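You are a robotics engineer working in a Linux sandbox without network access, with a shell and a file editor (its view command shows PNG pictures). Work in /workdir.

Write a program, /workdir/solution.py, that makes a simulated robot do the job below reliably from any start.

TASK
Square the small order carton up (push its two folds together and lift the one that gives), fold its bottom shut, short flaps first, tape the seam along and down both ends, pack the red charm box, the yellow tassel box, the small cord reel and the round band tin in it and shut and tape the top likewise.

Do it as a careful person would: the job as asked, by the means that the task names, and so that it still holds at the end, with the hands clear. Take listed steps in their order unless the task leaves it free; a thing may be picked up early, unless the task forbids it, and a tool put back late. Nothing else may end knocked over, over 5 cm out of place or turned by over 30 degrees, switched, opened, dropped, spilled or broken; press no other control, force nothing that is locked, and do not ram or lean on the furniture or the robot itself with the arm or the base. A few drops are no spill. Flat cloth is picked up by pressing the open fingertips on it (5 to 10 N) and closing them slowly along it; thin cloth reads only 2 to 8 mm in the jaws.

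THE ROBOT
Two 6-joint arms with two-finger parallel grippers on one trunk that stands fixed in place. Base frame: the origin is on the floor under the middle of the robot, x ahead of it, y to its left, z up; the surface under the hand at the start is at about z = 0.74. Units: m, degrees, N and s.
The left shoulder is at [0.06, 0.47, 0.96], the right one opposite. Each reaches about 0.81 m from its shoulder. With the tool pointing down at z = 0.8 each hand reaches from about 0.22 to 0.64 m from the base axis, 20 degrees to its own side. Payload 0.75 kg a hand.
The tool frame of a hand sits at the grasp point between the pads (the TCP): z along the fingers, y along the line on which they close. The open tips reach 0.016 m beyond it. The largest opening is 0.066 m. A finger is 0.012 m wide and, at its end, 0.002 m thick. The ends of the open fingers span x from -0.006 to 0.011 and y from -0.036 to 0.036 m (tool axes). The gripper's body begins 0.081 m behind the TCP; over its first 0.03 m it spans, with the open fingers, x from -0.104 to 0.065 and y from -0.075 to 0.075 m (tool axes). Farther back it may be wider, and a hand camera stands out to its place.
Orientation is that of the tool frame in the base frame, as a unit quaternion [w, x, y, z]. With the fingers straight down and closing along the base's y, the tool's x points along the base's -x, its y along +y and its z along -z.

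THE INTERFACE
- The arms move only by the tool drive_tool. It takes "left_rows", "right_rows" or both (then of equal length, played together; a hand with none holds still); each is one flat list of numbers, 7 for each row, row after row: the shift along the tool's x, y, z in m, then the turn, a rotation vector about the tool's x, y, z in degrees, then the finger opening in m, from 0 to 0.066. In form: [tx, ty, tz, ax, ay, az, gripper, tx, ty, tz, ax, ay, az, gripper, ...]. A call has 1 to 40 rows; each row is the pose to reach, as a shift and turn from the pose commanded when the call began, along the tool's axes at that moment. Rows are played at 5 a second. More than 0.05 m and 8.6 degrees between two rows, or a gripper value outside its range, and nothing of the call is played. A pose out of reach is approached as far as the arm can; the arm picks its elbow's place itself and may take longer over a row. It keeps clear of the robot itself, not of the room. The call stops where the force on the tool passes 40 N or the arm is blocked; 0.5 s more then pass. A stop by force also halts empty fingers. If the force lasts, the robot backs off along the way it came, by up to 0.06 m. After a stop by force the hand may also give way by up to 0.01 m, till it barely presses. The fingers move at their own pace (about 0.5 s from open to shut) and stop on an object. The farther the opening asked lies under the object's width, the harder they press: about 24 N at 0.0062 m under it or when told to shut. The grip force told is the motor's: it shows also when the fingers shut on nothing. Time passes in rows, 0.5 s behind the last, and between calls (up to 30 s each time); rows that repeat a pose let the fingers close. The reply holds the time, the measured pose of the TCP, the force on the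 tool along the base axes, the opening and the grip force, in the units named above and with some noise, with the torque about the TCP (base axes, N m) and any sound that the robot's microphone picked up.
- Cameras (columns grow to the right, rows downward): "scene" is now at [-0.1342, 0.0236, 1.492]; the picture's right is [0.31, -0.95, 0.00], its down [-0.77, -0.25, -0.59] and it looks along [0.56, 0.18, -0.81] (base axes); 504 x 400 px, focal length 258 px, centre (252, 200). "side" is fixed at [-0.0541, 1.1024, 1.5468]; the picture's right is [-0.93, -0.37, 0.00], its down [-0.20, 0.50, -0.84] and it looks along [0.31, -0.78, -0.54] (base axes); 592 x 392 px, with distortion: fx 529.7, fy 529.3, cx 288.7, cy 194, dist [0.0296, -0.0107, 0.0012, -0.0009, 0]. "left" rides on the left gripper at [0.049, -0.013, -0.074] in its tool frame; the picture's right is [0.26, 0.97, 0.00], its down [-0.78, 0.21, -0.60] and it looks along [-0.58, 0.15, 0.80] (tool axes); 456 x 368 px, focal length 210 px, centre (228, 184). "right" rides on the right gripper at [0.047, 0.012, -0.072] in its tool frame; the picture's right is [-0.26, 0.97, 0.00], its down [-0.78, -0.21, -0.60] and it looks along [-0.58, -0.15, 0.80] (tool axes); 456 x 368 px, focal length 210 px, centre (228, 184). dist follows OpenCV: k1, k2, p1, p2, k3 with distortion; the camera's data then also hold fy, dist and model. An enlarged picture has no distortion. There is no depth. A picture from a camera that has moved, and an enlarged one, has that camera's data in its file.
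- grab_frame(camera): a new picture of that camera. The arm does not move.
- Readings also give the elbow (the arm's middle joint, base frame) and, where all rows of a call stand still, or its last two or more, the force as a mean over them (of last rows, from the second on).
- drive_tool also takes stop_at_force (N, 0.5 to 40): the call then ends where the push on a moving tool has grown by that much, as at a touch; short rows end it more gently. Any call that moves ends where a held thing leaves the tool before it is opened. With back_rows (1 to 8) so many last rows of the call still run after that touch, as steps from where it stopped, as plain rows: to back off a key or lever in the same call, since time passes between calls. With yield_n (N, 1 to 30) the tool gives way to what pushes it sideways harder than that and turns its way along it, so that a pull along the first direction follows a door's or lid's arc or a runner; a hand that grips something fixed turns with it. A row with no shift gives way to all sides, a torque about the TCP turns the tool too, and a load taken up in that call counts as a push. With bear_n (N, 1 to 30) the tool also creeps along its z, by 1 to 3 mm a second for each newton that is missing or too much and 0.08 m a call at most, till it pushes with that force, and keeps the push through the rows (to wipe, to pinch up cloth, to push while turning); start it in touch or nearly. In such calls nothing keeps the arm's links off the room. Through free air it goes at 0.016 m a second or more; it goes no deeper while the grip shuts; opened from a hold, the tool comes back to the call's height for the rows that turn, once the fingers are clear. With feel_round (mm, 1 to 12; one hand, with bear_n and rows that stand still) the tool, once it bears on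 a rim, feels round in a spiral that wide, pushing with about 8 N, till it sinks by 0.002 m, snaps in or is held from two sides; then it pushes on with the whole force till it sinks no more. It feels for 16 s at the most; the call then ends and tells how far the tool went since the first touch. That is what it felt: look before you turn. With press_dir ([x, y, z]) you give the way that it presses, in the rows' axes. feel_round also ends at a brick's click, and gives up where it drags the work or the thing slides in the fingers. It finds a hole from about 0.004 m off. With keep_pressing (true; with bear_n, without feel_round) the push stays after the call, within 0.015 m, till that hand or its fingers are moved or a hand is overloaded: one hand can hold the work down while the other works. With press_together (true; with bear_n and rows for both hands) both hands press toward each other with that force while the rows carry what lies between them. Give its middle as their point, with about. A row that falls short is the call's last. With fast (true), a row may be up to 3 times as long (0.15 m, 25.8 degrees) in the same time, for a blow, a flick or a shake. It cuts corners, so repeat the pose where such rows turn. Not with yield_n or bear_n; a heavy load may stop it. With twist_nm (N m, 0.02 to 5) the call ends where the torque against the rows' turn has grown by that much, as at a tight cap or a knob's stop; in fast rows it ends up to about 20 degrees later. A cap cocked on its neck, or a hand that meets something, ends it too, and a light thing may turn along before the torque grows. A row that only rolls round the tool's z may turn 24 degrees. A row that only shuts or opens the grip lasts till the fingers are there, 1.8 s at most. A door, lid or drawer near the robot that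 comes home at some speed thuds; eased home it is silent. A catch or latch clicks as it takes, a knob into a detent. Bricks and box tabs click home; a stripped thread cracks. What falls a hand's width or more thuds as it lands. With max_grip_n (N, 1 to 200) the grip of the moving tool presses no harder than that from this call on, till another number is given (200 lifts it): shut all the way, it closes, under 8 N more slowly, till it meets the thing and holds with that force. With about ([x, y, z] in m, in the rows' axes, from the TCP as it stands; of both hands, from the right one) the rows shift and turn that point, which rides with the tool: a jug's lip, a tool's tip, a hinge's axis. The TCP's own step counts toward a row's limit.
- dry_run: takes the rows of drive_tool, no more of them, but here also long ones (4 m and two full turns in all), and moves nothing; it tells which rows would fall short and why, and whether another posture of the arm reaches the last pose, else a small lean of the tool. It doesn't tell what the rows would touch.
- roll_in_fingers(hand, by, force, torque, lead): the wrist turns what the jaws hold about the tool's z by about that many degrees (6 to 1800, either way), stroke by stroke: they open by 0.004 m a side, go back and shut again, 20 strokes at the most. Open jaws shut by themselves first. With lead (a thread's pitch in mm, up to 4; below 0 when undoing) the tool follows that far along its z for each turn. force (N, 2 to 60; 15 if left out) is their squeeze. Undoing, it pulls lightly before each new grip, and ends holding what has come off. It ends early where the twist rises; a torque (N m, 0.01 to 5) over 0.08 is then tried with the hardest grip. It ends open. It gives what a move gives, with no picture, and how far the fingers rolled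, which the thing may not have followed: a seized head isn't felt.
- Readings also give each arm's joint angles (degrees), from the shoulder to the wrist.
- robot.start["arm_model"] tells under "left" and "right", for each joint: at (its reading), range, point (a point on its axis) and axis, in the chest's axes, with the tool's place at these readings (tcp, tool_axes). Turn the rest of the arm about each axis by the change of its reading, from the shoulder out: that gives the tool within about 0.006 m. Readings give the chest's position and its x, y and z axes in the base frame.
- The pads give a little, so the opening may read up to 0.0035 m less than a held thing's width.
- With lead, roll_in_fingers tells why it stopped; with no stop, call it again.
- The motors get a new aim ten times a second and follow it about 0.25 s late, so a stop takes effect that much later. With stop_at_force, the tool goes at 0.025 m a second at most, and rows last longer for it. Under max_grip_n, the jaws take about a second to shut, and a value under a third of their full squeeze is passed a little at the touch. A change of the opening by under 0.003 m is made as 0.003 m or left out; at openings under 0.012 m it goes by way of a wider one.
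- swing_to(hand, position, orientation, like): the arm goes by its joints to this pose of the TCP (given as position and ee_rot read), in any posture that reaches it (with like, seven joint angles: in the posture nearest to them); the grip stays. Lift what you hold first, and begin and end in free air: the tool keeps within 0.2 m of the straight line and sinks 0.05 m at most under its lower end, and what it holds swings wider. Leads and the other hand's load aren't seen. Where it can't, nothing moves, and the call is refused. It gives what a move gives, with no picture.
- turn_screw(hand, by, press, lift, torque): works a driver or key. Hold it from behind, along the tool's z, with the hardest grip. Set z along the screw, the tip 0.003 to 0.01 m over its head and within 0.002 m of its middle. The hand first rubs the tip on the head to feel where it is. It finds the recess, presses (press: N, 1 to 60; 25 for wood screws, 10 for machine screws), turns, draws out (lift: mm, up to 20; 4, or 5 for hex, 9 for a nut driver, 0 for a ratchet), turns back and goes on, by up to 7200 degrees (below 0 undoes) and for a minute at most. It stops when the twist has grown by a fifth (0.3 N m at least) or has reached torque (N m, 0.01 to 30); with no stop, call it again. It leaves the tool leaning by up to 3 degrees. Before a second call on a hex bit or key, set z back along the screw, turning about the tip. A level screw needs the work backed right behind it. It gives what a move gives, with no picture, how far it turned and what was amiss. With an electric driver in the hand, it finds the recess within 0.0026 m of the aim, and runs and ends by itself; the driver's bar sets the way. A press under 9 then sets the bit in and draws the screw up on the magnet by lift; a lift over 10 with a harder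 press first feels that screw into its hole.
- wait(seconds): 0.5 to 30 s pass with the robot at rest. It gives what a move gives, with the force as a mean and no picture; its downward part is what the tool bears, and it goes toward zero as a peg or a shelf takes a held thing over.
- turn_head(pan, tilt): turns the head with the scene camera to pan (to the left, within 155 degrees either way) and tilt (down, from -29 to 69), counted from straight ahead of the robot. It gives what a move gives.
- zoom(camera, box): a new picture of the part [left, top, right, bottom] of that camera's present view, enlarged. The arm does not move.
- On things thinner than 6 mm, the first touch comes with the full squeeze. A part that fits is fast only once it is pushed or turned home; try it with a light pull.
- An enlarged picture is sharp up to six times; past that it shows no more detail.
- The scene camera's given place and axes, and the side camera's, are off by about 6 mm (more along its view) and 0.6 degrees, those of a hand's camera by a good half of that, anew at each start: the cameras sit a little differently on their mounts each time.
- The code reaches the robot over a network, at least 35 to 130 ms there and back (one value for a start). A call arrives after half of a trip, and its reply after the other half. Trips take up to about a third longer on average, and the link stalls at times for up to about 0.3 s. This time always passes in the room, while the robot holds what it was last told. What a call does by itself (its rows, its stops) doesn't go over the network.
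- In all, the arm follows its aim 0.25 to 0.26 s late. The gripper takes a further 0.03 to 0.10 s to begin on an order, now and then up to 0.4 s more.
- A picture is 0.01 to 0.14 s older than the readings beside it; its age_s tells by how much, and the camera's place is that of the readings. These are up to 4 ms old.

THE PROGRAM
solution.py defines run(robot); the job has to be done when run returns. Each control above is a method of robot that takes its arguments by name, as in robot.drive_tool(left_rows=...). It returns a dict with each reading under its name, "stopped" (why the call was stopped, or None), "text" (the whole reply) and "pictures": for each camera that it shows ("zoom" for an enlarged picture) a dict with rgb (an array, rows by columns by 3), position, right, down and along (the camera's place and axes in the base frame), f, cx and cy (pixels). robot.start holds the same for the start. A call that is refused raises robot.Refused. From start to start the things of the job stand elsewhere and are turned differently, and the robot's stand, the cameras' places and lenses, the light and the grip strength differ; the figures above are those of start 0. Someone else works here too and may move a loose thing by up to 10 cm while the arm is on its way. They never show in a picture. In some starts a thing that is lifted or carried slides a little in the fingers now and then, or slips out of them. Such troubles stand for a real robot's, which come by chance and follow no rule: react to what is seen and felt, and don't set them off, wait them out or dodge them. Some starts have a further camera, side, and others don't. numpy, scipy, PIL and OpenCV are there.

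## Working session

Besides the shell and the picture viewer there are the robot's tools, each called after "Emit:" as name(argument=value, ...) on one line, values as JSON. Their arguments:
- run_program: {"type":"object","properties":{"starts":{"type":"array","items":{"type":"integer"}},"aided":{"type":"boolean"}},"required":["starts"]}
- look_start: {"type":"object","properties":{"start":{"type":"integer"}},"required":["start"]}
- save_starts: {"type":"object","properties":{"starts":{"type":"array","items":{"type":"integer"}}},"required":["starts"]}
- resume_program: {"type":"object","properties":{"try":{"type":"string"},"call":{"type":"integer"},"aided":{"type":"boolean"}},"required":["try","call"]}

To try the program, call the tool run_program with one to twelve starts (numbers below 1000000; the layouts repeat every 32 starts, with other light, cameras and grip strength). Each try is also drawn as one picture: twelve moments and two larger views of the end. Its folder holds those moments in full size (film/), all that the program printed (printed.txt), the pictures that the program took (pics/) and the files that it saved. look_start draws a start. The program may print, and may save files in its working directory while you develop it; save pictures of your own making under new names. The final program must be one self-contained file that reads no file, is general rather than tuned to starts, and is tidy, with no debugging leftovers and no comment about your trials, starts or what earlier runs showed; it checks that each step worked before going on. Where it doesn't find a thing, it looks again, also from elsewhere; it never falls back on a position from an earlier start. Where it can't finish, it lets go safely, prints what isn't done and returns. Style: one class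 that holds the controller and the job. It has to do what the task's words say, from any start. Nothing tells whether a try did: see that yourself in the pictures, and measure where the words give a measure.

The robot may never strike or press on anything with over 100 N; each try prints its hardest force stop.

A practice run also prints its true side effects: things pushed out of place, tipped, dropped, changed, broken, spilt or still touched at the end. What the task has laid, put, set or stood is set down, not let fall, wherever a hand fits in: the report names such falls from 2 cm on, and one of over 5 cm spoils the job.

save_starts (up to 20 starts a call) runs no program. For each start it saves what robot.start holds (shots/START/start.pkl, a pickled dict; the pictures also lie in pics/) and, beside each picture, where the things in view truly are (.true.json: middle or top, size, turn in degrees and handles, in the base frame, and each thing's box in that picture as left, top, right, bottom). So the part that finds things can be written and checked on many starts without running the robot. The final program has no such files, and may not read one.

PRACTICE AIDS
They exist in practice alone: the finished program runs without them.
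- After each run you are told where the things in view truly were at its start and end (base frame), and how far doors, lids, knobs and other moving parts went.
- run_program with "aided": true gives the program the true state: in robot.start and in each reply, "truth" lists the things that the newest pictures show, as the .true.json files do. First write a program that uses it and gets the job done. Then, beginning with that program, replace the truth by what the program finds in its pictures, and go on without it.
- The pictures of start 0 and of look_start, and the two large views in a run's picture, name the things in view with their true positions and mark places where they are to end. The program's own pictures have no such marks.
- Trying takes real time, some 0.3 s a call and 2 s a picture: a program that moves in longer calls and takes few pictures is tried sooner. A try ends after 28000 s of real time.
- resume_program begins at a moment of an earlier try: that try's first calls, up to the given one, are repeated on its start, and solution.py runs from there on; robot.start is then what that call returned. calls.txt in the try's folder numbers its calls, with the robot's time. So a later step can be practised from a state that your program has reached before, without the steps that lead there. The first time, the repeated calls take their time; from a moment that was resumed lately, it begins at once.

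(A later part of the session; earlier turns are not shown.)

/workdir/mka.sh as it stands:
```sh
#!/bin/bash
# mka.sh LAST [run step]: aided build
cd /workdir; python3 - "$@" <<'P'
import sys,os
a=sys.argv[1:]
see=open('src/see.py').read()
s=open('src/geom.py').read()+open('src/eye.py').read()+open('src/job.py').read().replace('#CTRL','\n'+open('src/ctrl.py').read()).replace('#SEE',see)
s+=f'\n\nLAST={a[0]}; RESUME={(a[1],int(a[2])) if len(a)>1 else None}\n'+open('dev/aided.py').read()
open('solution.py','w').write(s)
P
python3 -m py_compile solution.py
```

```bash
cd /workdir && sed -n 262,266p src/job.py; echo ......; sed -n 520,730p src/job.py
```

```text
                tip_at(middle - reach, aim(yaw, right_tilt, right_roll), 0.0, force * u))

    def carry(self, force, path, stance, flaps, place):
        """Clamps the carton by its ends and takes it along a path of the clamp, after which it has a new stance, flaps and place."""
        def check_clamp():
......
            raise Trouble(f'the {name} sits askew in the hand')

    def put_down(self, hand, way, place, lift):
        """Lowers the held thing onto the table, lets go of it and lifts the hand."""
        name = self.held[hand].name
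        self.go(step=0.012, hold=2, **{hand: moved(way, (0.002 if name == GUN else -0.002) * Z)})
        self.things[name], self.held[hand] = place, None
        self.grip(hand, 0.05 if name == GUN else OPEN)
        self.go(step=0.02, **{hand: moved(way, lift * Z)})

    def put_back(self, hand):
        name, way, place = self.held[hand]
        self.travel(hand, moved(way, (0.17 if name == GUN else 0.08) * Z))
        self.put_down(hand, way, place, 0.1)

    def free_room(self, name, middle):
        """How far a thing at this place would keep from the room that the work needs, and from the other things."""
        length, width, _ = SIZE[name]
        points = middle + np.outer(np.linspace(-1, 1, 3) * (length - width) / 2, heading(self.things[name][1]))
        radius = width / 2 * (1 if length == width else 1.3)
        needed = [(vec(*place[:2], TABLE), turn(Z, yaw), vec(END + 0.03, WALL + 0.03, 1))
                  for place, yaw in (FOLDING, TURNING, self.taping, (self.taping[0], 100), (self.taping[0], 125))]
        needed += [(self.at(side * FOLD, 0), turn(Z, self.yaw), vec(0.04, reach, 1)) for side, reach in ((1, 0.045), (-1, 0.03))]
        others = [(m, turn(Z, yaw), SIZE[other] / 2) for other, (m, yaw) in self.things.items() if other != name]
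        gun, gun_yaw = self.things[GUN]
        others += [(self.centre, turn(Z, self.yaw), vec(FOLD - 0.015, 0.125, 1)), (gun + turn(Z, gun_yaw) @ HANDLE, turn(Z, gun_yaw), vec(0.1, 0.07, 1)),
                   (self.leaflet[0], self.leaflet[1], self.leaflet[2] + 0.02)]
        return [min(box_distance(points, box).min() for box in boxes) - radius for boxes in (needed, others)]

    def make_room(self):
        """Chooses where to tape, and moves aside what lies at the folds or where the carton is to stand."""
        def room(place, yaw):
            gun, gun_yaw = self.things[GUN]
            roll = box_distance(gun + turn(Z, gun_yaw) @ ROLL, (place + TABLE * Z, turn(Z, yaw), vec(END, WALL, 1))) - 0.055
            return min(0.015, roll, box_distance(place + 0.9 * Z - 0.27 * heading(yaw), self.leaflet))

        self.taping = max(TAPING, key=lambda choice: room(*choice))
        for name in PACKING:
            if self.failures:
                self.find(name)
            middle, yaw = self.things[name]
            if self.free_room(name, middle)[0] >= 0:
                continue
            hand = HAND[name]
            places = [vec(x, y, middle[2]) for x in np.arange(self.edge + 0.05, 0.6, 0.01) for y in np.arange(0.1, 0.52, 0.01) * SIDE[hand]
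                      if 0.27 < norm(vec(x, y) - shoulder(hand)[:2]) < 0.57]
            place = max(places, key=lambda p: min(0, *(self.free_room(name, p) - vec(0.012, 0.03))) - 0.02 * norm(p - middle))
            there = self.grasp(name, place)
            self.note('aside', name, middle, place)
            self.pick(name, 0.06)
            taken = self.held[hand].way.R
            there = Way(there.p, turn(Z, azimuth(there.R[:, 2]) - azimuth(taken[:, 2])) @ taken if hand == 'right' else taken)
            self.travel(hand, moved(there, 0.06 * Z))
            self.put_down(hand, there, (place, yaw), 0.08)
            self.park(hand)
            self.find(name)

    def pack(self, name):
        """The boxes go side by side at the left end, and the round things on top of them."""
        hand, (along, across, base, lean) = HAND[name], PACKING[name]
        if self.failures and self.lies_inside(name):
            self.things.pop(name, None)
            return
        self.park(OTHER[hand])
        self.pick(name, 0.08)
        self.find_carton()
        taken = self.held[hand].way.R
        R = turn(heading(self.yaw), -lean) @ aim(self.yaw + 180 * (hand == 'left'), -np.degrees(np.arctan2(taken[2, 0], -taken[2, 2])), 180)
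        way = Way(self.at(along, across, -0.0955 + base + GRASP_HEIGHT + SIZE[name][1] / 2 * sin(abs(lean))) - R @ self.miss[hand] * (0.6, 0.6, 0), R)
        above = moved(way, 0.19 * Z - 0.015 * heading(self.yaw - 90))
        self.travel(hand, above)
        self.go(step=0.02, **{hand: moved(way, 0.04 * Z)})
        self.settle(hand)
        self.go(step=0.008, hold=1, **{hand: moved(way, -0.002 * Z)})
        self.note('placed', name)
        self.held[hand] = None
        self.grip(hand, min(OPEN, SIZE[name][1] + 0.012))
        self.go(step=0.015, **{hand: [moved(way, 0.04 * Z), above]})
        self.park(hand)
        if not self.lies_inside(name):
            raise Trouble(f'the {name} is not to be seen in the carton')

    def lies_inside(self, name):
        """Whether a thing's colour shows through the carton's open top."""
        opening = [self.at(along, across) for along in np.arange(-0.108, 0.11, 0.004) for across in np.arange(-0.08, 0.06, 0.004)]
        shown = sample(self.look(self.centre, 0.2), TINT[name][0], np.array(opening)).sum()
        self.note('taped', [shown])
        return shown > 20

    # ---------------------------------------------------------------- taping

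    def roller_at(self, along, up, lean, force=(0, 0)):
        """The gun with its roller in the plane of the seam, leaning toward u and pushing with a force along u and up."""
        u = heading(self.yaw)
        nose, side = -Z * cos(lean) - u * sin(lean), np.cross(Z, u)
        G = np.column_stack([nose, np.cross(side, nose), side])
        aside = np.interp(along, [-END, END], [0.001, 0.009]) + (0, 0.009, -0.009, 0.016, 0)[self.failures]  # the gun gives toward the near side
        roller = self.at(along, aside, up)
        return Way(roller + G @ self.gun_tcp, G @ GUN_TOOL, 0.0, force[0] * u + force[1] * Z, roller)

    def roll(self, *poses, **options):
        self.go(step=0.01, hold=1, right=[self.roller_at(*pose) for pose in poses], **options)
        self.note('roll', poses[-1][:2])

    def roll_on_wall(self, side, lean, heights):
        """Feels for the near (side 1) or far (-1) end wall with the roller, and rolls over it."""
        force = -side * (8.5 + 0.6 * self.failures), 0
        self.settle('right')
        self.roll(*[(side * (END + 0.004), heights[0], lean)] * 2, (side * (END + 0.012), heights[0], lean, force))
        p, R = self.pose('right')
        along = (p - R @ GUN_TOOL.T @ self.gun_tcp - self.centre) @ heading(self.yaw)
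        self.roll(*[(along, up, lean, force) for up in heights])

    def lay_tape(self):
        """Lays the tape up the far end, along the seam and down the near end, then draws the gun away to part it."""
        def feasible(side, lean):
            """Whether the arm gets there, and is not too stretched to bear the gun."""
            q = posture('right', *self.roller_at(side * (END + 0.02), -0.02, lean)[:2])
            reach = norm((links('right', q)[1] - shoulder('right'))[:2])
            return slack(q) >= 4 and reach < 0.545 and self.clearance('right', q, [self.leaflet])[0] > -0.015

        self.gun_tcp = GUN_TCP
        self.travel('right', self.roller_at(-0.15, 0.04, 5))
        self.settle('right')
        self.find_roller()
        lean = next(filter(partial(feasible, -1), range(-35, -12, 3)), -12)  # the farther the gun leans out, the harder the grip lets it press
        self.note('lean', lean)
        self.go(right=[self.roller_at(-0.152, 0, lean / 2), self.roller_at(-0.15, -0.06, lean)])
        self.roll_on_wall(-1, lean, (-0.06, -0.012))
        self.roll((-0.132, 0.004, 0.8 * lean, (5, 0)), (-0.134, 0.02, lean / 2, (2, 0)), (-0.13, 0.04, 3), (-0.106, 0.036, 3))
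        self.settle('right')
        self.roll((-0.106, 0.008, 0))
        self.roll(*[(-0.106, 0.008, 0)] * 7, (-0.025, 0.008, 0), bearing=-7.5 * Z)
        edge = tip_at(self.at(0, 0.075, 0.003), aim(-88, 38, 180), 0.0, -12 * Z)
        self.go(left=moved(self.goal['left'], 0.05 * Z + 0.02 * heading(self.yaw)))
        self.travel('left', moved(edge, 0.035 * Z))
        self.go(step=0.01, hold=1, left=edge)
        self.roll(*[(along, 0.008, lean) for along, lean in [(-0.03, 0)] * 7 + [(0.03, 7), (0.132, 9)]], bearing=-7.5 * Z)
        lean = next(filter(partial(feasible, 1), range(66 if self.stance == 'bottom' else 62, 54, -2)), 54)  # it also keeps the blade off the wall
        self.note('lean', lean)
        self.roll((0.138, 0.022, 25), (0.148, 0.012, lean), (0.15, -0.03, lean))
        middle = tip_at(self.at(-0.01, 0.008, 0.003), aim(-88, 38, 180), 0.0, -18 * Z)
        self.go(step=0.012, hold=1, left=[moved(edge, 0.025 * Z), moved(middle, 0.025 * Z), middle])
        self.roll_on_wall(1, lean, (-0.03, -0.008, -0.065))
        self.roll((0.15, -0.04, lean - 2), (0.155, 0.025, 48))
        self.go(left=[moved(middle, 0.03 * Z), moved(edge, 0.06 * Z)])
        self.roll((0.13, 0.1, 24))

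    def tape_shows(self, view, points):
        """Whether the card is redder, or gleams, in part of a line across each of these points."""
        steps = np.outer(np.linspace(-0.055, 0.055, 34), heading(self.yaw - 90))
        contrasts = []
        for line in np.array(points)[:, None] + steps:
            card = line[~sample(view, 'grey', line) | sample(view, 'white', line)]
            contrasts.append(len(card) > 20 and max(np.ptp(np.percentile(sample(view, channel, card), (25, 80))) / least
                                                    for channel, least in (('warmth', 0.045), ('light', 0.12))))
        self.note('taped', np.array(contrasts, float) * 10)
        return min(contrasts) > 1

    def check_tape(self):
        """The head looks at the seam and the near end, and the right hand at the far end."""
        seam = [self.at(along, 0) for along in np.linspace(-0.108, 0.108, 10)]
        if not self.tape_shows(self.look(self.centre, 0.2), seam + [self.at(END, 0, -depth) for depth in (0.012, 0.025, 0.038)]):
            raise Trouble('the tape does not cover the seam and the near end')
        self.travel('right', Way(self.at(-END - 0.05, 0, 0.03), aim(self.yaw, 0, 180), OPEN))
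        view = self.picture('right')
        self.park('right')
        if not self.tape_shows(view, [self.at(-END, 0, -depth) for depth in (0.02, 0.032)]):
            raise Trouble('the tape does not run down the far end')

    def seal(self):
        self.slide(*self.taping)
        self.hold_flaps_shut()
        self.pick(GUN, 0.17)
        if not self.gun_rest or not self.failures and norm(self.held['right'].place[0] - self.gun_rest.place[0]) > 0.04:
            self.gun_rest = self.held['right']
        self.held['right'] = self.gun_rest
        self.flaps = 90, 90, 92
        self.find_carton()
        self.lay_tape()
        self.pressing = False
        self.park('left')
        self.put_back('right')
        self.park('right')
        self.find_carton()
        self.check_tape()

    # ---------------------------------------------------------------- the job

    def plan(self):
        def shutting(side):
            return [(f'fold the short {side} flaps', self.fold_short_flaps), (f'fold the near {side} flap', self.fold_near_flap),
                    (f'fold the far {side} flap', self.fold_far_flap), (f'tape the {side}', self.seal)]

        return [('find the things', self.survey), ('make room', self.make_room), ('square the carton', self.square),
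                ('stand the carton up', self.stand_up), *shutting('bottom'), ('turn the carton over', self.turn_over),
                ('open the top wide', self.flare_near_flap), *[(f'pack the {name}', partial(self.pack, name)) for name in PACKING], *shutting('top')]

    def run(self):
        steps = self.plan()
        try:
            while steps:
                self.attempt(steps[0][1])
                steps.pop(0)
        except Trouble as trouble:
            print(f'Stopped because {trouble}. Not done: {"; ".join(what for what, _ in steps)}.')
            with suppress(Trouble):
                self.retreat()
```

```bash
cd /workdir && cat src/ctrl.py src/see.py
```

```text
    # ---------------------------------------------------------------- readings and moves

    def call(self, name, **arguments):
        try:
            reply = getattr(self.robot, name)(**arguments)
        except self.robot.Refused as refusal:
            raise Trouble(f'the robot refused {name}: {refusal}') from None
        if 'left_position' in reply:
            self.now = reply
        return reply

    def pose(self, hand):
        w, x, y, z = self.now[hand + '_ee_rot']
        return vec(*self.now[hand + '_position']), Rotation.from_quat([x, y, z, w]).as_matrix()

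    def joints(self, hand):
        return posture(hand, *self.pose(hand))

    def force(self, hand):
        return vec(*self.now[hand + '_force'])

    def width(self, hand):
        return self.now[hand + '_finger_gap']

    def tip(self, hand):
        p, R = self.pose(hand)
        return p + TIP * R[:, 2]

    def rebase(self, hand):
        """Takes the measured pose as the one aimed at, as the robot does after a stop."""
        self.sent[hand] = self.pose(hand)
        self.goal[hand] = Way(*self.pose(hand))
        self.lead[hand], self.strain[hand] = np.zeros(6), np.zeros(6)

    def anchor(self, hand):
        """Books what a free hand is off its goal as an offset, which later moves make up for."""
        (p, R), goal = self.pose(hand), self.goal[hand]
        p0, R0 = forward(hand, posture(hand, goal.p, goal.R) + self.lead[hand])
        self.offset[hand] = self.sent[hand][0] - p0 + goal.p - p, goal.R @ R.T @ self.sent[hand][1] @ R0.T

    def command(self, hand, before, q, strain):
        """The pose to command so that the arm gets from one posture to the next against friction and load."""
        change = q - before
        self.lead[hand] = np.clip(self.lead[hand] + 4 * change, -DRAG, DRAG)
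        p, R = forward(hand, q + self.lead[hand] + strain)
        return p + self.offset[hand][0], self.offset[hand][1] @ R

    def subdivided(self, rows):
        """The rows, with more put in where a step is longer than the robot takes."""
        fine = []
        for last, row in zip([self.sent, *rows], rows):
            parts = int(max(max(norm(row[h][0] - last[h][0]) / 0.048, norm(rotvec(last[h][1].T @ row[h][1])) / 8.3) for h in row)) + 1
            fine += [{h: (*between(last[h], row[h], (k + 1) / parts), row[h][2]) for h in row} for k in range(parts)]
        return fine

    def play(self, tracks, bearing=None, **options):
        """Plays equally long lists of (position, orientation, opening); returns whether it got to their end."""
        rows = [dict(zip(tracks, row)) for row in zip(*tracks.values())]
        while rows:
            rows = self.subdivided(rows)
            count = 1
            while count < min(40, len(rows)) and all(norm(rotvec(self.sent[h][1].T @ rows[count][h][1])) < 150 for h in tracks):
                count += 1
            part, rows, lists = rows[:count], rows[count:], {}
            for h in tracks:
                p0, R0 = self.sent[h]
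                lists[h + '_rows'] = [round(float(v), 5) for p, R, gap in (row[h] for row in part)
                                      for v in (*(R0.T @ (p - p0)), *rotvec(R0.T @ R), np.clip(gap, 0, OPEN))]
                if bearing is not None:
                    options.update(bear_n=norm(bearing), press_dir=list(R0.T @ unit(bearing)))
            reply = self.call('drive_tool', **lists, **options)
            followed = bearing is None and 'out of reach' not in reply['text']  # otherwise the robot aims at where it is
            for h in tracks:
                self.sent[h], self.gap[h] = part[-1][h][:2] if followed else self.pose(h), part[-1][h][2]
                if reply['stopped']:
                    self.rebase(h)
            why = (reply['stopped'] or '').split(';')[0]
            for h in tracks:
                self.check_hold(h, 'held thing' in why and f'{h} hand' in why)
            if 'held thing' in why:
                return False
            if why:
                raise Trouble(why)
        return True

    def check_hold(self, hand, gone=False):
        """Gives a thing up for lost if it has left the hand; it is then looked for from where it was taken."""
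        if self.held[hand]:
            name, _, place = self.held[hand]
            if gone or self.width(hand) < GIRTH[name] - 0.008:
                self.things[name], self.held[hand], self.gap[hand] = place, None, self.width(hand)
                raise Trouble(f'the {name} is not in the hand')

    def go(self, step=0.03, hold=0, left=None, right=None, **options):
        """Moves one hand or both in straight lines through waypoints, by about step per row."""
        ways = {h: [w] if isinstance(w, Way) else list(w) for h, w in (('left', left), ('right', right)) if w}
        tracks = {h: [] for h in ways}
        at = {h: posture(h, *self.goal[h][:2]) for h in ways}
        for k in range(max(map(len, ways.values()))):
            to = {h: w[min(k, len(w) - 1)] for h, w in ways.items()}
            count = int(max(max(norm(to[h].p - self.goal[h].p) / step, norm(rotvec(self.goal[h].R.T @ to[h].R)) / 6.5) for h in ways) - 1e-3) + 1
            for h, way in to.items():
                strain = np.zeros(6)
                if way.force is not None:
                    q = posture(h, way.p, way.R)
                    strain = np.degrees(torques(h, q, way.force, way.at) / STIFFNESS)
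                    strain *= MOST_STRAIN / max(MOST_STRAIN, norm(forward(h, q + strain)[0] - way.p))
                gap = (tracks[h][-1][2] if tracks[h] else self.gap[h]) if way.gap is None else way.gap
                for s in np.arange(1, count + 1) / count:
                    q = posture(h, *between(self.goal[h], way, s))
                    q = np.clip(at[h] + wrap(q - at[h]), LOWEST - vec(2, 5, 4, 3, 12, 2), HIGHEST + 1)
                    tracks[h].append((*self.command(h, at[h], q, self.strain[h] + s * (strain - self.strain[h])), gap))
                    at[h] = q
                self.goal[h], self.strain[h] = way, strain
        return self.play({h: t + t[-1:] * hold for h, t in tracks.items()}, **options)

    def settle(self, *hands, tolerance=0.002):
        """Brings free hands exactly to their goals."""
        for _ in range(2):
            off = [h for h in hands if norm(self.pose(h)[0] - self.goal[h].p) > tolerance]
            for h in off:
                self.anchor(h)
            if off:
                self.go(**{h: self.goal[h] for h in off})

    def grip(self, hand, gap, **options):
        goal = self.goal[hand]
        return self.go(hold=2, **{hand: goal._replace(gap=gap)}, **options)

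    def press(self, hand, force, rows=7, **options):
        """Creeps down till the hand bears on something with this force."""
        self.go(hold=rows, bearing=-force * Z, **{hand: self.goal[hand]}, **options)
        self.rebase(hand)

    def travel(self, hand, way):
        """Moves a free hand to a waypoint by its joints, round whatever is in the way."""
        end = posture(hand, way.p, way.R)
        if slack(end) < -3:
            raise Trouble(f'the {hand} hand cannot reach its place')
        if way.gap is not None:
            self.gap[hand] = way.gap
        if self.now[hand + '_joint angles'][5] < 0:
            self.unflip(hand)
        start = posture(hand, *self.goal[hand][:2])
        chain = self.route(hand, start, end, 0.035) or self.route(hand, start, end, 0.012)
        if chain is None:
            raise Trouble(f'the {hand} hand has no free way')
        track = []
        for a, b in zip(chain, chain[1:]):
            p, R = forward(hand, np.linspace(a, b, 21))
            speed = max(np.linalg.norm(np.diff(p, axis=0), axis=1).max() / 0.038, np.abs(b - a).max() / 200,
                        np.linalg.norm(rotvec(R[:-1].transpose(0, 2, 1) @ R[1:]), axis=1).max() / 7)
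            qs = np.linspace(a, b, int(20 * speed) + 2)
            track += [(*self.command(hand, q0, q1, 0), self.gap[hand]) for q0, q1 in zip(qs, qs[1:])]
        self.goal[hand], self.strain[hand] = Way(way.p, way.R), np.zeros(6)
        self.play({hand: track + track[-1:]})
        self.anchor(hand)

    def unflip(self, hand):
        """Brings a wrist that has bent through straight back to its usual side."""
        p, R = self.pose(hand)
        p = vec(*p[:2], max(p[2], 1.0))
        self.go(**{hand: Way(p, R)})
        like = np.insert(posture(hand, p, DOWN) * np.where([1, 0, 0, 1, 0, 1], -SIDE[hand], 1), 2, 0)
        self.call('swing_to', hand=hand, position=list(p), orientation=[0, 0, 1, 0], like=list(like))
        self.rebase(hand)

    def balls(self, hand):
        return np.vstack([hand_shape(self.gap[hand]), *(LOAD[self.held[hand].name] if self.held[hand] else [])])

    def clearance(self, hand, qs, boxes):
        """How far each of these postures keeps from the boxes and from the other arm."""
        centres, radii = arm_shape(hand, qs, self.balls(hand))
        others, sizes = arm_shape(OTHER[hand], self.joints(OTHER[hand]), self.balls(OTHER[hand]))
        apart = (np.linalg.norm(centres[:, :, None] - others[0], axis=-1) - sizes).min(-1)
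        for box in boxes:
            apart = np.minimum(apart, box_distance(centres, box))
        return (apart - radii).min(-1)

    def route(self, hand, start, end, margin):
        """The shortest chain of postures found from start to end that keeps clear of everything."""
        boxes = self.obstacles()
        ends = [(forward(hand, q), min(margin, self.clearance(hand, q, boxes)[0]) - 0.003) for q in (start, end)]

        def free(chain):
            qs = np.vstack([np.linspace(a, b, int(np.abs(b - a).max() / 3) + 2) for a, b in zip(chain, chain[1:])])
            gone = np.cumsum(np.abs(np.diff(qs, axis=0, prepend=qs[:1])) @ vec(8, 8, 6, 2, 3, 2) / 1000)
            need = np.minimum(margin, np.minimum(ends[0][1] + 0.1 * gone, ends[1][1] + 0.1 * (gone[-1] - gone)))
            reach = np.linalg.norm((links(hand, qs)[1] - shoulder(hand))[:, :2], axis=1)
            return reach.min() >= min(0.14, reach[0], reach[-1]) - 0.01 and (self.clearance(hand, qs, boxes) >= need).all()

        def length(chain):
            return sum(np.max(np.abs(b - a) * vec(1.5, 1.5, 1.5, 1, 1, 1)) for a, b in zip(chain, chain[1:]))

        def near(p, R, size):
            away = unit(shoulder(hand) - p) * rng.random() + Z * rng.random() - R[:, 2] * rng.random() + 0.4 * rng.normal(size=3)
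            return posture(hand, p + size * rng.random() * unit(away), R)

        if free([start, end]):
            return [start, end]
        rng, best = np.random.default_rng(0), None
        for attempt in range(1500):
            if best and attempt > 250:
                break
            size = 0.15 + 0.25 * rng.random()
            vias = [near(*pose, size) for pose, _ in ends]
            middle = (vias[0] + vias[1]) / 2 + rng.normal(size=6) * vec(20, 15, 15, 15, 15, 15) + vec(15 * SIDE[hand], -15, 0, 0, 0, 0)
            vias = [vias[:1], vias[1:], vias, [middle], [vias[0], middle, vias[1]]][attempt % 5]
            chain = [start, *vias, end]
            if min(map(slack, vias)) >= 0 and (not best or length(chain) < length(best)) and free(chain):
                best = chain
        return best

    # ---------------------------------------------------------------- looking

    def picture(self, camera, box=None):
        """A new picture with its colours sorted, and with what the robot itself hides."""
        reply = self.call('zoom', camera=camera, box=box) if box else self.call('grab_frame', camera=camera)
        raw = reply['pictures']['zoom' if box else camera]
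        view = {key: np.asarray(raw[key]) for key in ('rgb', 'position', 'right', 'down', 'along', 'f', 'cx', 'cy')}
        view = {**remounted(view, self.mount[camera]), **colours(view['rgb'])}
        hidden = silhouette(view, [PLATFORM] if camera == 'scene' else self.fingers(camera))
        for hand in set(HANDS) - {camera}:
            centres, radii = arm_shape(hand, self.joints(hand), hand_shape(self.gap[hand]))
            hidden |= discs(view, centres[0], radii + 0.012)
        return {**view, 'clear': hidden == 0}

    def fingers(self, hand):
        (p, R), half = self.pose(hand), self.width(hand) / 2
        wedge = np.vstack([cuboid((-0.007, half - 0.001, TIP), (0.007, half + 0.003, TIP)), cuboid((-0.028, half - 0.001, -0.05), (0.028, half + 0.035, -0.05))])
        return [p + wedge * (1, side, 1) @ R.T for side in (-1, 1)]

    def face(self, pan=0, tilt=50):
        self.call('turn_head', pan=pan, tilt=tilt)
        self.scene = self.picture('scene')

    def look(self, point, reach):
        """An enlarged picture of the scene that reaches so far to both sides of a point."""
        size = vec(*self.scene['clear'].shape[::-1])
        half = size * min(0.5, reach * self.scene['f'] / ((point - self.scene['position']) @ self.scene['along']) / size[0])
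        middle = np.clip(project(self.scene, point), half, size - half)
        return self.picture('scene', [round(float(c)) for c in (*(middle - half), *(middle + half))])

    def foreground(self, view):
        """The pixels of a view that don't lie before the brown and orange things in the background."""
        first, mask = self.backdrop
        scale = view['f'] / first['f']
        shift = vec((scale, 0, view['cx'] - scale * first['cx']), (0, scale, view['cy'] - scale * first['cy']))
        return cv2.warpAffine(mask, shift, view['clear'].shape[::-1]) == 0

    def survey(self):
        self.park(*HANDS)
        self.face()
        view = self.look(vec(0.46, -0.03, TABLE), 0.65)
        patches = blobs(view['kraft'], 11)
        if not patches:
            raise Trouble('the carton is not to be seen')
        self.centre, self.yaw = footprint(view, patches[0], TABLE)[:2]
        self.calibrate_head()
        view = self.look(vec(0.46, -0.03, TABLE), 0.65)
        own = cv2.dilate(silhouette(view, placed(carton('lying', FLAT), *self.centre[:2], self.yaw)), np.ones((5, 5)))
        self.backdrop = view, cv2.dilate(np.uint8(~view['grey'] & (own == 0)), np.ones((3, 3)))
        white = unproject(view, np.vstack([patch for patch in blobs(view['white']) if len(patch) > 2500] or [(0, 0)]), TABLE)
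        white = white[np.abs(white[:, 1] - self.centre[1]) < 0.3]
        if len(white):
            foot = white[white[:, 0] < white[:, 0].min() + 0.12]
            self.leaflet = easel(foot[:, 0].min(), foot[:, 1].min() - 0.02, foot[:, 1].max() + 0.02)
        for patch in blobs(view['blue']):
            floor = unproject(view, patch, TABLE)
            if floor[:, 0].min() < 0.24:
                self.edge = floor[np.abs(floor[:, 1]) < 0.4, 0].max(initial=self.edge)
        for name in SIZE:
            self.find(name)
        self.wall = self.things[GUN][0][1] - 0.24
        for hand in HANDS:
            self.calibrate_hand(hand)

    def calibrate_head(self):
        """Finds the flat carton, and the error of the scene camera's mount from how the carton seems to shift as the head turns."""
        corners, sightings = cuboid((-0.2, -0.13, 0.75), (0.2, 0.13, 0.75))[::2], []
        for pan, tilt in ((35, 55), (-35, 55), (0, 69), (0, 32), (0, 50)):
            self.face(pan, tilt)
            view = self.look(self.centre, 0.3)
            slots = [np.mean([np.min(sample(view, 'light', self.at(along, across, 0.012) + np.outer(np.linspace(-0.02, 0.02, 40), heading(self.yaw))))
                              for across in (-0.11, -0.09, -0.07, 0.07, 0.09, 0.11)]) for along in (0.035, -0.035)]
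            self.yaw = wrap(self.yaw - 90 + 180 * (slots[1] < slots[0] and not sightings)) + 90
            (*pose, scale), doubt = match(view, view['kraft'] - 1.0 * (view['clear'] & ~view['kraft']),
                                          lambda x, y, yaw, scale: placed(carton('lying', FLAT) * (scale, scale, 1), x, y, yaw),
                                          (*self.centre[:2], self.yaw, 1), (0.01, 0.01, 3, 0.02))
            if doubt < 0.1:
                self.centre, self.yaw = vec(*pose[:2], TABLE), pose[2]
                sightings.append((view, project(view, placed([corners * (scale, scale, 1)], *pose)[0])))
        if len(sightings) < 3:
            raise Trouble('the flat carton is not to be made out')
        usual = vec(0.005, 0.005, 0.008, 0.6, 0.6, 0.6)

        def misfit(x):
            off = [unproject(remounted(view, x[3:] * usual), pixels, 0.75) - placed([corners], *x[:3])[0] for view, pixels in sightings]
            return np.append(np.ravel(off) / 0.001, x[3:])

        x = least_squares(misfit, [*self.centre[:2], self.yaw, *np.zeros(6)]).x
        self.centre, self.yaw, self.mount['scene'] = vec(*x[:2], TABLE), x[2], self.mount['scene'] + x[3:] * usual

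    def calibrate_hand(self, hand):
        """Corrects the place of a hand's camera by where it sees the fingertips, with the carton behind them."""
        spot = self.at(0.08 * SIDE[hand] * np.sign(sin(self.yaw)), 0)
        outward = azimuth(spot - shoulder(hand))
        self.travel(hand, tip_at(spot + 0.08 * Z - 0.07 * heading(outward), aim(outward, 15, 180), OPEN))
        view, (p, R), offsets = self.picture(hand), self.pose(hand), []
        pixels = np.vstack(blobs(~view['kraft'] & (view['light'] < np.median(view['light'][view['kraft']]) - 0.5)) or [(0, 0)])
        for side in (-1, 1):
            corner = p + R @ (0.006, side * self.width(hand) / 2, TIP)
            expected, beyond = project(view, np.array([corner, corner + R @ (0.001, -0.001 * side, 0.001)]))
            near = pixels[np.linalg.norm(pixels - expected, axis=1) < 35]
            if len(near):
                offsets.append((expected - near[np.argmax(near @ (beyond - expected))]) * ((corner - view['position']) @ view['along']) / view['f'])
        self.note('tips', np.array(offsets) * 1000)
        if len(offsets) == 2 and norm(offsets[0] - offsets[1]) < 0.008:
            self.mount[hand][:2] += np.mean(offsets, 0)
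        self.park(hand)

    def sight_carton(self, guesses=None, slope=0.0):
        """Fits the carton to a new picture from each guess (yaw, skew), a flat one at a slope; returns whether it looks as expected."""
        view, (near, far, short) = self.look(self.centre, 0.33), self.flaps
        evidence = (view['kraft'] & self.foreground(view)) - 1.0 * ((view['grey'] | view['blue']) & view['clear'])
        flex = 3.0 if self.stance in RIM else 0.3
        fits = [match(view, evidence, lambda x, y, yaw, *angles: placed(carton(self.stance, *angles, short, slope * (skew < 8)), x, y, yaw),
                      (*self.centre[:2], yaw, skew, near, far), (0.02, 0.02, 5, 0.3 if skew < 8 or self.stance == 'top' else 2 if short else 7, flex, flex), 40)
                for yaw, skew in guesses or [(self.yaw, 90 if short else self.skew)]]
        (x, y, yaw, *angles), doubt = min(fits, key=lambda fit: fit[1])
        self.note('fit', doubt, angles)
        if doubt < 0.1:
            self.centre, self.yaw, self.skew = vec(x, y, self.centre[2]), yaw, angles[0]
        return doubt < 0.1

    def find_carton(self):
        """Finds the carton, if need be with the hands out of the way."""
        if not self.sight_carton():
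            self.park(*self.free_hands())
            skews = (90,) if self.stance in RIM else (FLAT, 22, 85)
            if not self.sight_carton([(self.yaw + turned, skew) for turned in (0, -30, 30) for skew in skews]):
                raise Trouble('the carton does not stand as it should')

    def fit_thing(self, name, view, guesses):
        """Fits a thing to a view from each guess (x, y, yaw); takes the best fit if it is good."""
        own = binary_fill_holes(np.any([view[tint] for tint in TINT[name]], 0))
        evidence = own - 1.0 * (view['clear'] & ~own & ~view['kraft'])
        fits = [match(view, evidence, lambda x, y, yaw, up: placed([solid + up * Z for solid in SHAPE[name]], x, y, yaw),
                      (*guess, 0), (0.02, 0.02, 15, 0.002), 8) for guess in guesses]
        (x, y, yaw, _), doubt = min(fits, key=lambda fit: fit[1], default=(np.zeros(4), 1))
        self.note('fit', name, doubt)
        good = doubt < 0.2 + 0.04 * self.failures  # a thing that has fallen may lie aslant
        if good:
            self.things[name] = vec(x, y, TABLE + SIZE[name][2] / 2), wrap(yaw)
        return good

    def sight(self, name, hand=None):
        """Looks at a thing where it was last seen, with a hand's camera or from close up with the head's."""
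        middle, yaw = self.things[name]
        return self.fit_thing(name, self.picture(hand) if hand else self.look(middle, 0.08 + SIZE[name][0] / 2), [(*middle[:2], yaw)])

    def search(self, name):
        """Looks for a thing all over the table."""
        view, guesses = self.look(vec(0.46, -0.03, TABLE), 0.65), []
        for patch in blobs(binary_fill_holes(view[TINT[name][0]])):
            middle, yaw, length, _ = footprint(view, patch, TABLE + SIZE[name][2] * 0.8)
            if 0.03 < length < 0.2 and (0.255 if name == TIN else 0.2) < middle[0] < 0.8:
                guesses += [(*(middle - turn(Z, yaw) @ ROLL)[:2], yaw) for yaw in range(0, 360, 45)] if name == GUN else [(*middle[:2], yaw)]
        return self.fit_thing(name, view, guesses) and self.sight(name)

    def find(self, name):
        """Finds a thing on the table, if need be with the hands out of the way and the head turned elsewhere."""
        if name in self.things and self.sight(name) or self.search(name):
            return
        self.park(*self.free_hands())
        found = False
        for pan in (0, -30, 30):
            if not found:
                self.face(pan)
                found = self.search(name)
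        self.face()
        if not found:
            raise Trouble(f'the {name} is not to be found')

    def find_roller(self):
        """Measures where the roller of the held gun truly is."""
        p, R = self.pose('right')
        G = R @ GUN_TOOL.T
        roller = p - G @ GUN_TCP
        view = self.look(roller + 0.07 * Z, 0.17)
        own = binary_fill_holes(~view['grey'] & ~view['blue'])
        box = silhouette(view, placed(carton(self.stance, 90, *self.flaps), *self.centre[:2], self.yaw))
        evidence = (own & self.foreground(view) & (cv2.dilate(box, np.ones((9, 9))) == 0)) - 1.0 * (view['clear'] & ~own & ~view['white'])

        def shape(*x):
            turned = G @ Rotation.from_rotvec(x[3:], degrees=True).as_matrix()
            return [(solid - ROLLER - GUN_LEVEL * Z) @ turned.T + roller + G @ x[:3] for solid in SHAPE[GUN]]

        x, doubt = match(view, evidence, shape, np.zeros(6), (0.005, 0.009, 0.009, 2.5, 2.5, 2.5), 40)
        ray = unit(roller - view['position']) @ G
        shift = x[:3] - ray * (ray @ x[:3])  # one picture tells too little of the distance
        self.note('roller', shift * 1000, x[3:], doubt)
        if doubt > 0.2 or norm(shift) > 0.04:
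            raise Trouble('the tape gun does not lie in the hand as it should')
        self.gun_tcp = GUN_TCP - shift
```

```bash
cd /workdir && ./mka.sh 99 && cat tools/sum.py | head -40; sed -n 1,137p dev/aided.py | cut -c1-220 | head -140
```

```text
"""sum.py [run]: short digest of a run's logs"""
import sys,glob,re
N=sys.argv[1] if len(sys.argv)>1 else sorted(glob.glob('/workdir/runs/*'))[-1].split('/')[-1].split('_')[0]
for d in sorted(glob.glob(f'/workdir/runs/{N}_*')):
    try: L=open(d+'/log.txt').read().split('\n')
    except OSError: print(d,'no log'); continue
    out=[]; step=''; ins=''; st=''
    for i,l in enumerate(L):
        l=re.sub(r' z(876|792|742) t(90|0)','',l).replace('-0,','0,').replace('-0)','0)')
        if l.startswith('##'):
            if st and step.split('@')[0] in('2','3','4','6','9','14','16'): out.append(step.split('@')[0]+':'+st)
            step=l.split()[1]+l.split()[-1]; st=''; continue
        m=re.match(r'\[(\d+)\]   carton (.*)',l)
        if m:
            e=re.search(r'E\(([^)]*)\)',l)
            if 'BAD' in l or e and max(abs(int(x)) for x in e[1].split(','))>7: out.append(f'<{step} {m[1]} {m[2]}>')
            st=','.join(x.replace('wall','w') for x in sorted(set(re.findall(r'wall\d+|[LRNF]-?\d\d+',l)))) or st
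        elif 'thing' in l and 'BAD' in l: out.append('<'+step+' '+re.sub(' +',' ',l)+'>')
        elif 'STOP' in l and 'held thing' not in l or 'TEXT' in l or 'FAILED' in l or l.startswith('!') and 'stopped in' not in l: out.append('\n  '+step+' '+re.sub(r'out of reach, approached as far as the arm can: row \d+ ','OOR',l.strip())[:130])
        elif 'inside' in l: ins=re.sub(r' y-?\d+| t[0-4]\b','',l.split('wall')[0].strip())
        elif 'edge' in l: out.append(l.strip()[:9])
        elif 'aside' in l: out.append('a'+l.split()[2][0])
    seen=set(); out=[o for o in out if not (re.sub(r'\d+','',o)[:60] in seen and 'TEXT' in o or seen.add(re.sub(r'\d+','',o)[:60]))]
    print(d.split('/')[-1],' '.join(out),'END',step,ins)
import time, pickle, json, os, traceback
LAY = pickle.load(open('/workdir/dev/layouts.pkl', 'rb')); BACK = pickle.load(open('/workdir/dev/back.pkl', 'rb'))
def _f(v, k=1000): return ','.join('%.0f' % (x * k) for x in np.ravel(v))

def small(v):
    if isinstance(v, tuple): return small(v[0]), v[1]
    return {k: x for k, x in v.items() if k in ('position', 'right', 'down', 'along', 'f', 'cx', 'cy', 'clear')}

MAXTR = 4
class Dev(Job):
    def __init__(self, robot):
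        self.calls = 0; self.T = {}; self.seen = {}; self.out = open('log.txt', 'w', buffering=1); self.sounds = []
        super().__init__(robot); self.take(robot.start)
    def say(self, *a): print(*a, file=self.out)
    def take(self, r):
        self.seen = {t['name'].replace('small order carton ', ''): t for t in r.get('truth') or []}; self.T.update(self.seen)
    def call(self, name, **kw):
        r = super().call(name, **kw); self.calls += 1
        if r.get('pictures'): self.take(r)
        for l in r['text'].split('\n'):
            if 'heard' in l: self.sounds.append(l.split('heard:')[-1].strip()[:30])
            elif name == 'drive_tool' and not r.get('stopped') and not l.startswith(('t:', 'left_', 'right_', 'chest', 'head', 'left joints', 'right joints', 'stops so far')): self.say('   TEXT', self.calls, l[:130])
        if r.get('stopped'):
            self.say('   STOP', self.calls, str(r['stopped'])[8:100].replace('the force on the tool passed its limit', 'limit').split('(the r')[0].split(';')[0], *[h[0] + _f(self.pose(h)[0] - self.goal[h].p) + ' F' + _f(
            for h in HANDS:
                if h in str(r['stopped'])[:40] and 'blocked' in str(r['stopped']): self.say('     q', _f(r[h + '_joint angles'], 1), 'goal', _f(posture(h, *self.goal[h][:2]), 1), 'grip', r[h + '_gripper_force'])
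            if 'limit' in str(r['stopped']):
                self.hard = getattr(self, 'hard', 0) + 1
        return r
    def peek(self, P=None, half=.3):
        p = self.scene; d = (self.centre if P is None else vec(*P)) - p['position']; z = d @ p['along']
        u, v = p['cx'] + p['f'] * (d @ p['right']) / z, p['cy'] + p['f'] * (d @ p['down']) / z
        h = min(half * p['f'] / z, 252); k = 400 / 504; u = np.clip(u, h, 504 - h); v = np.clip(v, h * k, 400 - h * k)
        return self.call('zoom', camera='scene', box=[int(round(x)) for x in (u - h, v - h * k, u + h, v + h * k)])['pictures']['zoom']
    def true_carton(self):
        T = self.T
        if self.stance == 'lying' and self.skew < 8:
            a, b = vec(*T['left wall']['centre']), vec(*T['back wall']['centre'])
            return vec(*((.17 * a + .24 * b) / .41)[:2], TABLE), azimuth(a - b)
        if 'small order carton' not in self.seen: self.say('   no front wall'); return self.centre, self.yaw
        f = T['small order carton']; yaw = self.yaw + wrap(f['yaw'] - self.yaw, 180)
        if self.stance == 'lying': return vec(*f['centre'][:2], TABLE), yaw
        return vec(*f['centre'][:2], RIM[self.stance]) + heading(yaw - 90) * .085 * (1 if self.stance == 'bottom' else -1), yaw
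    def state(self):
        s = ''
        if 'left wall' in self.seen: s += 'wall%.0f' % self.seen['left wall']['now']
        if self.stance in RIM:
            for n, t in self.seen.items():
                if n.endswith(self.stance + ' flap'):
                    d = vec(*t['pivot']) - self.centre; a, b = d @ heading(self.yaw), d @ heading(self.yaw - 90)
                    s += ' ' + ({'left': 'L', 'right': 'R'}.get(n.split()[0]) or ('F' if b > 0 else 'N')) + '%.0f' % t['now']
        if 'left wall' in self.seen and 'right wall' in self.seen and self.skew > 8:
            dz = self.seen['left wall']['centre'][2] - self.seen['right wall']['centre'][2]
            if abs(dz) > .004: s += ' pitch%.0f' % (dz * 1000)
        f = self.seen.get('small order carton')
        if f and self.skew > 8:
            c, yaw = self.true_carton(); d = c - self.centre
            s += ' d(%s) yaw%.0f z%.0f t%s' % (_f([d @ heading(self.yaw), d @ heading(self.yaw - 90)]), yaw, f['centre'][2] * 1000, f.get('tilt'))
        return s
    def note(self, tag, *a):
        if tag == 'trouble': self.say('!TROUBLE', a[0][:90]); self.tr = getattr(self, 'tr', 0) + 1
        if tag == 'trouble' and self.tr > MAXTR: self.note('end'); raise RuntimeError('dev stop')
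        if tag == 'trouble': return
        if tag == 'lean': return self.say('   lean', *a)
        if tag == 'fit': self.last = a; return
        if tag in ('tips', 'roller', 'taped'): return self.say('  ', tag, *[str(np.round(x, 2 if np.ndim(x) == 0 else 0).tolist()).replace(' ', '').replace('.0,', ',').replace('.0]', ']') for x in a])
        self.peek(self.things[a[0]][0] if a and isinstance(a[0], str) and a[0] in self.things else None)
        s = f'[{self.calls}|{self.now["t"]:.0f}] {tag} ' + ' '.join(x.split()[-2] if isinstance(x, str) else str(np.round(x, 3).tolist()).replace(' ', '') for x in a) + ':'
        for h in HANDS:
            if norm(self.goal[h].p - vec(0.33, 0.4 * SIDE[h], 1.12)) > .01: s += f' {h[0].upper()} e({_f(self.pose(h)[0] - self.goal[h].p)}) F({_f(self.force(h), 1)}) g{self.width(h) * 1000:.0f}'
        if a and isinstance(a[0], str) and a[0] in self.seen:
            t = self.seen[a[0]]; h = 'left' if 'box' in a[0] else 'right'; s += f' item-tcp({_f((vec(*t["centre"]) - self.pose(h)[0]) @ self.pose(h)[1])}) t{t.get("tilt")}'
        elif a and isinstance(a[0], str) and a[0] == GUN: s += ' gunyaw%.0f/%s tool%.0f' % (self.things[GUN][1], self.T.get('red tape gun', {}).get('yaw'), wrap(azimuth(self.goal['right'].R[:, 1]) + 90, 180))
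        elif tag == 'roll':
            t = self.seen.get('red tape gun'); p, R = self.pose('right'); G = R @ GUN_TOOL.T; r = p - G @ self.gun_tcp - self.centre; A = np.array([heading(self.yaw), heading(self.yaw - 90), Z])
            s = f'[{self.calls}] roll {_f(a[0])} read({_f(A @ r)}) F({_f(A @ self.force("right"), 1)}) g{self.width("right") * 1000:.1f}' + (f' gun({_f((vec(*t["centre"]) - (p - G @ (GUN_TCP + ROLLER))) @ G)}) t{t["tilt"
        else: s += ' | ' + self.state()
        if tag in ('clamped', '.') and self.stance != 'top' and self.gap['right'] < .01:
            u = unit(self.tip('left') - self.tip('right')); y = self.pose('left')[1][:, 1]; A = np.array([u, y, np.cross(y, u)])
            for h in HANDS:
                if h + ' wall' in self.seen: s += ' %s<%s>' % (h[0], _f(A @ (self.tip(h) - self.seen[h + ' wall']['centre'])))
        self.say(s, *dict.fromkeys(self.sounds)); self.sounds = []
    def route(self, hand, start, end, *a):
        chain = super().route(hand, start, end, *a)
        if chain and len(chain) > 2 and self.held[hand]: self.say('   route', *[_f(q, 1) for q in chain])
        return chain
    fine = False
    def both(self, ways, **kw):
        if not self.fine or len(ways) < 2: return super().both(ways, **kw)
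        for w in ways: super().both([w], **kw); self.note('.')
    def sight_carton(self, *a, **k):
        old = self.centre, self.yaw; ok = super().sight_carton(*a, **k); new = self.centre, self.yaw
        s = ''
        if self.seen:
            try:
                c, yaw = self.true_carton(); d = new[0] - c
                if self.stance == 'lying' and self.skew > 8: d -= heading(yaw) * -.0865 * cos(self.seen['left wall']['now'])
                s = 'E(%s,%.0f)' % (_f([d @ heading(yaw), d @ heading(yaw - 90)]), wrap(new[1] - yaw))
                self.centre, self.yaw = old; s += ' ' + self.state(); self.centre, self.yaw = new
            except KeyError: pass
        self.say(f'[{self.calls}]   carton', ('' if ok else 'BAD') + '%.0f%%' % (100 * self.last[0]), s, '|', np.round(self.last[1]).astype(int).tolist()); return ok
    def fit_thing(self, name, view, guesses):
        ok = super().fit_thing(name, view, guesses); t = self.seen.get('red ' + name if name == GUN else name)
        self.say(f'[{self.calls}]   thing', name.split()[-2][:3], ('' if ok else 'BAD') + '%.0f%%' % (100 * self.last[1]), 'E(%s,%.0f)' % (_f((self.things[name][0] - t['centre'])[:2]), wrap(self.things[name][1] - t['yaw'
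    def calibrate_head(self):
        super().calibrate_head()
        try: c, yaw = self.true_carton(); self.say('   head', _f(self.centre - c), '%.1f' % wrap(self.yaw - yaw))
        except KeyError: pass
    def survey(self):
        super().survey(); self.say('   edge %.2f wall %.2f' % (self.edge, self.wall))
    def find_roller(self):
        try: super().find_roller()
        finally: self.roller_truth()
    def roller_truth(self):
        t = self.seen.get('red tape gun'); p, R = self.pose('right'); G = R @ GUN_TOOL.T
        if t: self.say('   gun centre off', _f((vec(*t['centre']) - (p - G @ (GUN_TCP + ROLLER))) @ G))
    def inside(self):
        self.peek(half=.2); s = ''
        for n in (YELLOW, RED, TIN, REEL):
            if n not in self.things and n in self.seen:
                t = self.seen[n]; d = vec(*t['centre']) - self.centre
                s += ' %s(%s) y%.0f t%s' % (n.split()[-2], _f([d @ heading(self.yaw), d @ heading(self.yaw - 90), d[2]]), wrap(t['yaw'] - self.yaw, 180), t.get('tilt'))
        self.say('   inside', s, self.state())
    def run(self):
        first, last = 0, LAST
        if self.robot.start['t'] > 0:
            first = RESUME[1]; self.__dict__.update(pickle.load(open(f'/workdir/runs/{RESUME[0]}/st{first}.pkl', 'rb'))); self.goal = {h: Way(*w) for h, w in self.goal.items()}; g = self.gun_rest; self.gun_rest = g and H
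        for i, (what, step) in list(enumerate(self.plan()))[first:last]:
            d = {k: v for k, v in self.__dict__.items() if k not in ('robot', 'now', 'out')}; d['goal'] = {h: tuple(w) for h, w in self.goal.items()}; g = self.gun_rest; d['gun_rest'] = g and (g[0], tuple(g[1]), g[2])
            d.update({k: small(d[k]) for k in ('scene', 'backdrop') if k in d}); pickle.dump(d, open(f'st{i}.pkl', 'wb')); self.say(f'## {i} {what} @{self.calls}'); self.tr = 0
            try: self.attempt(step)
            except Exception as e:
                self.say('FAILED', repr(e), [f'{f.name}:{f.lineno}' for f in traceback.extract_tb(e.__traceback__)][1:]); return
            if what.startswith('pack'): self.inside()

def run(robot):
    Dev(robot).run()
```

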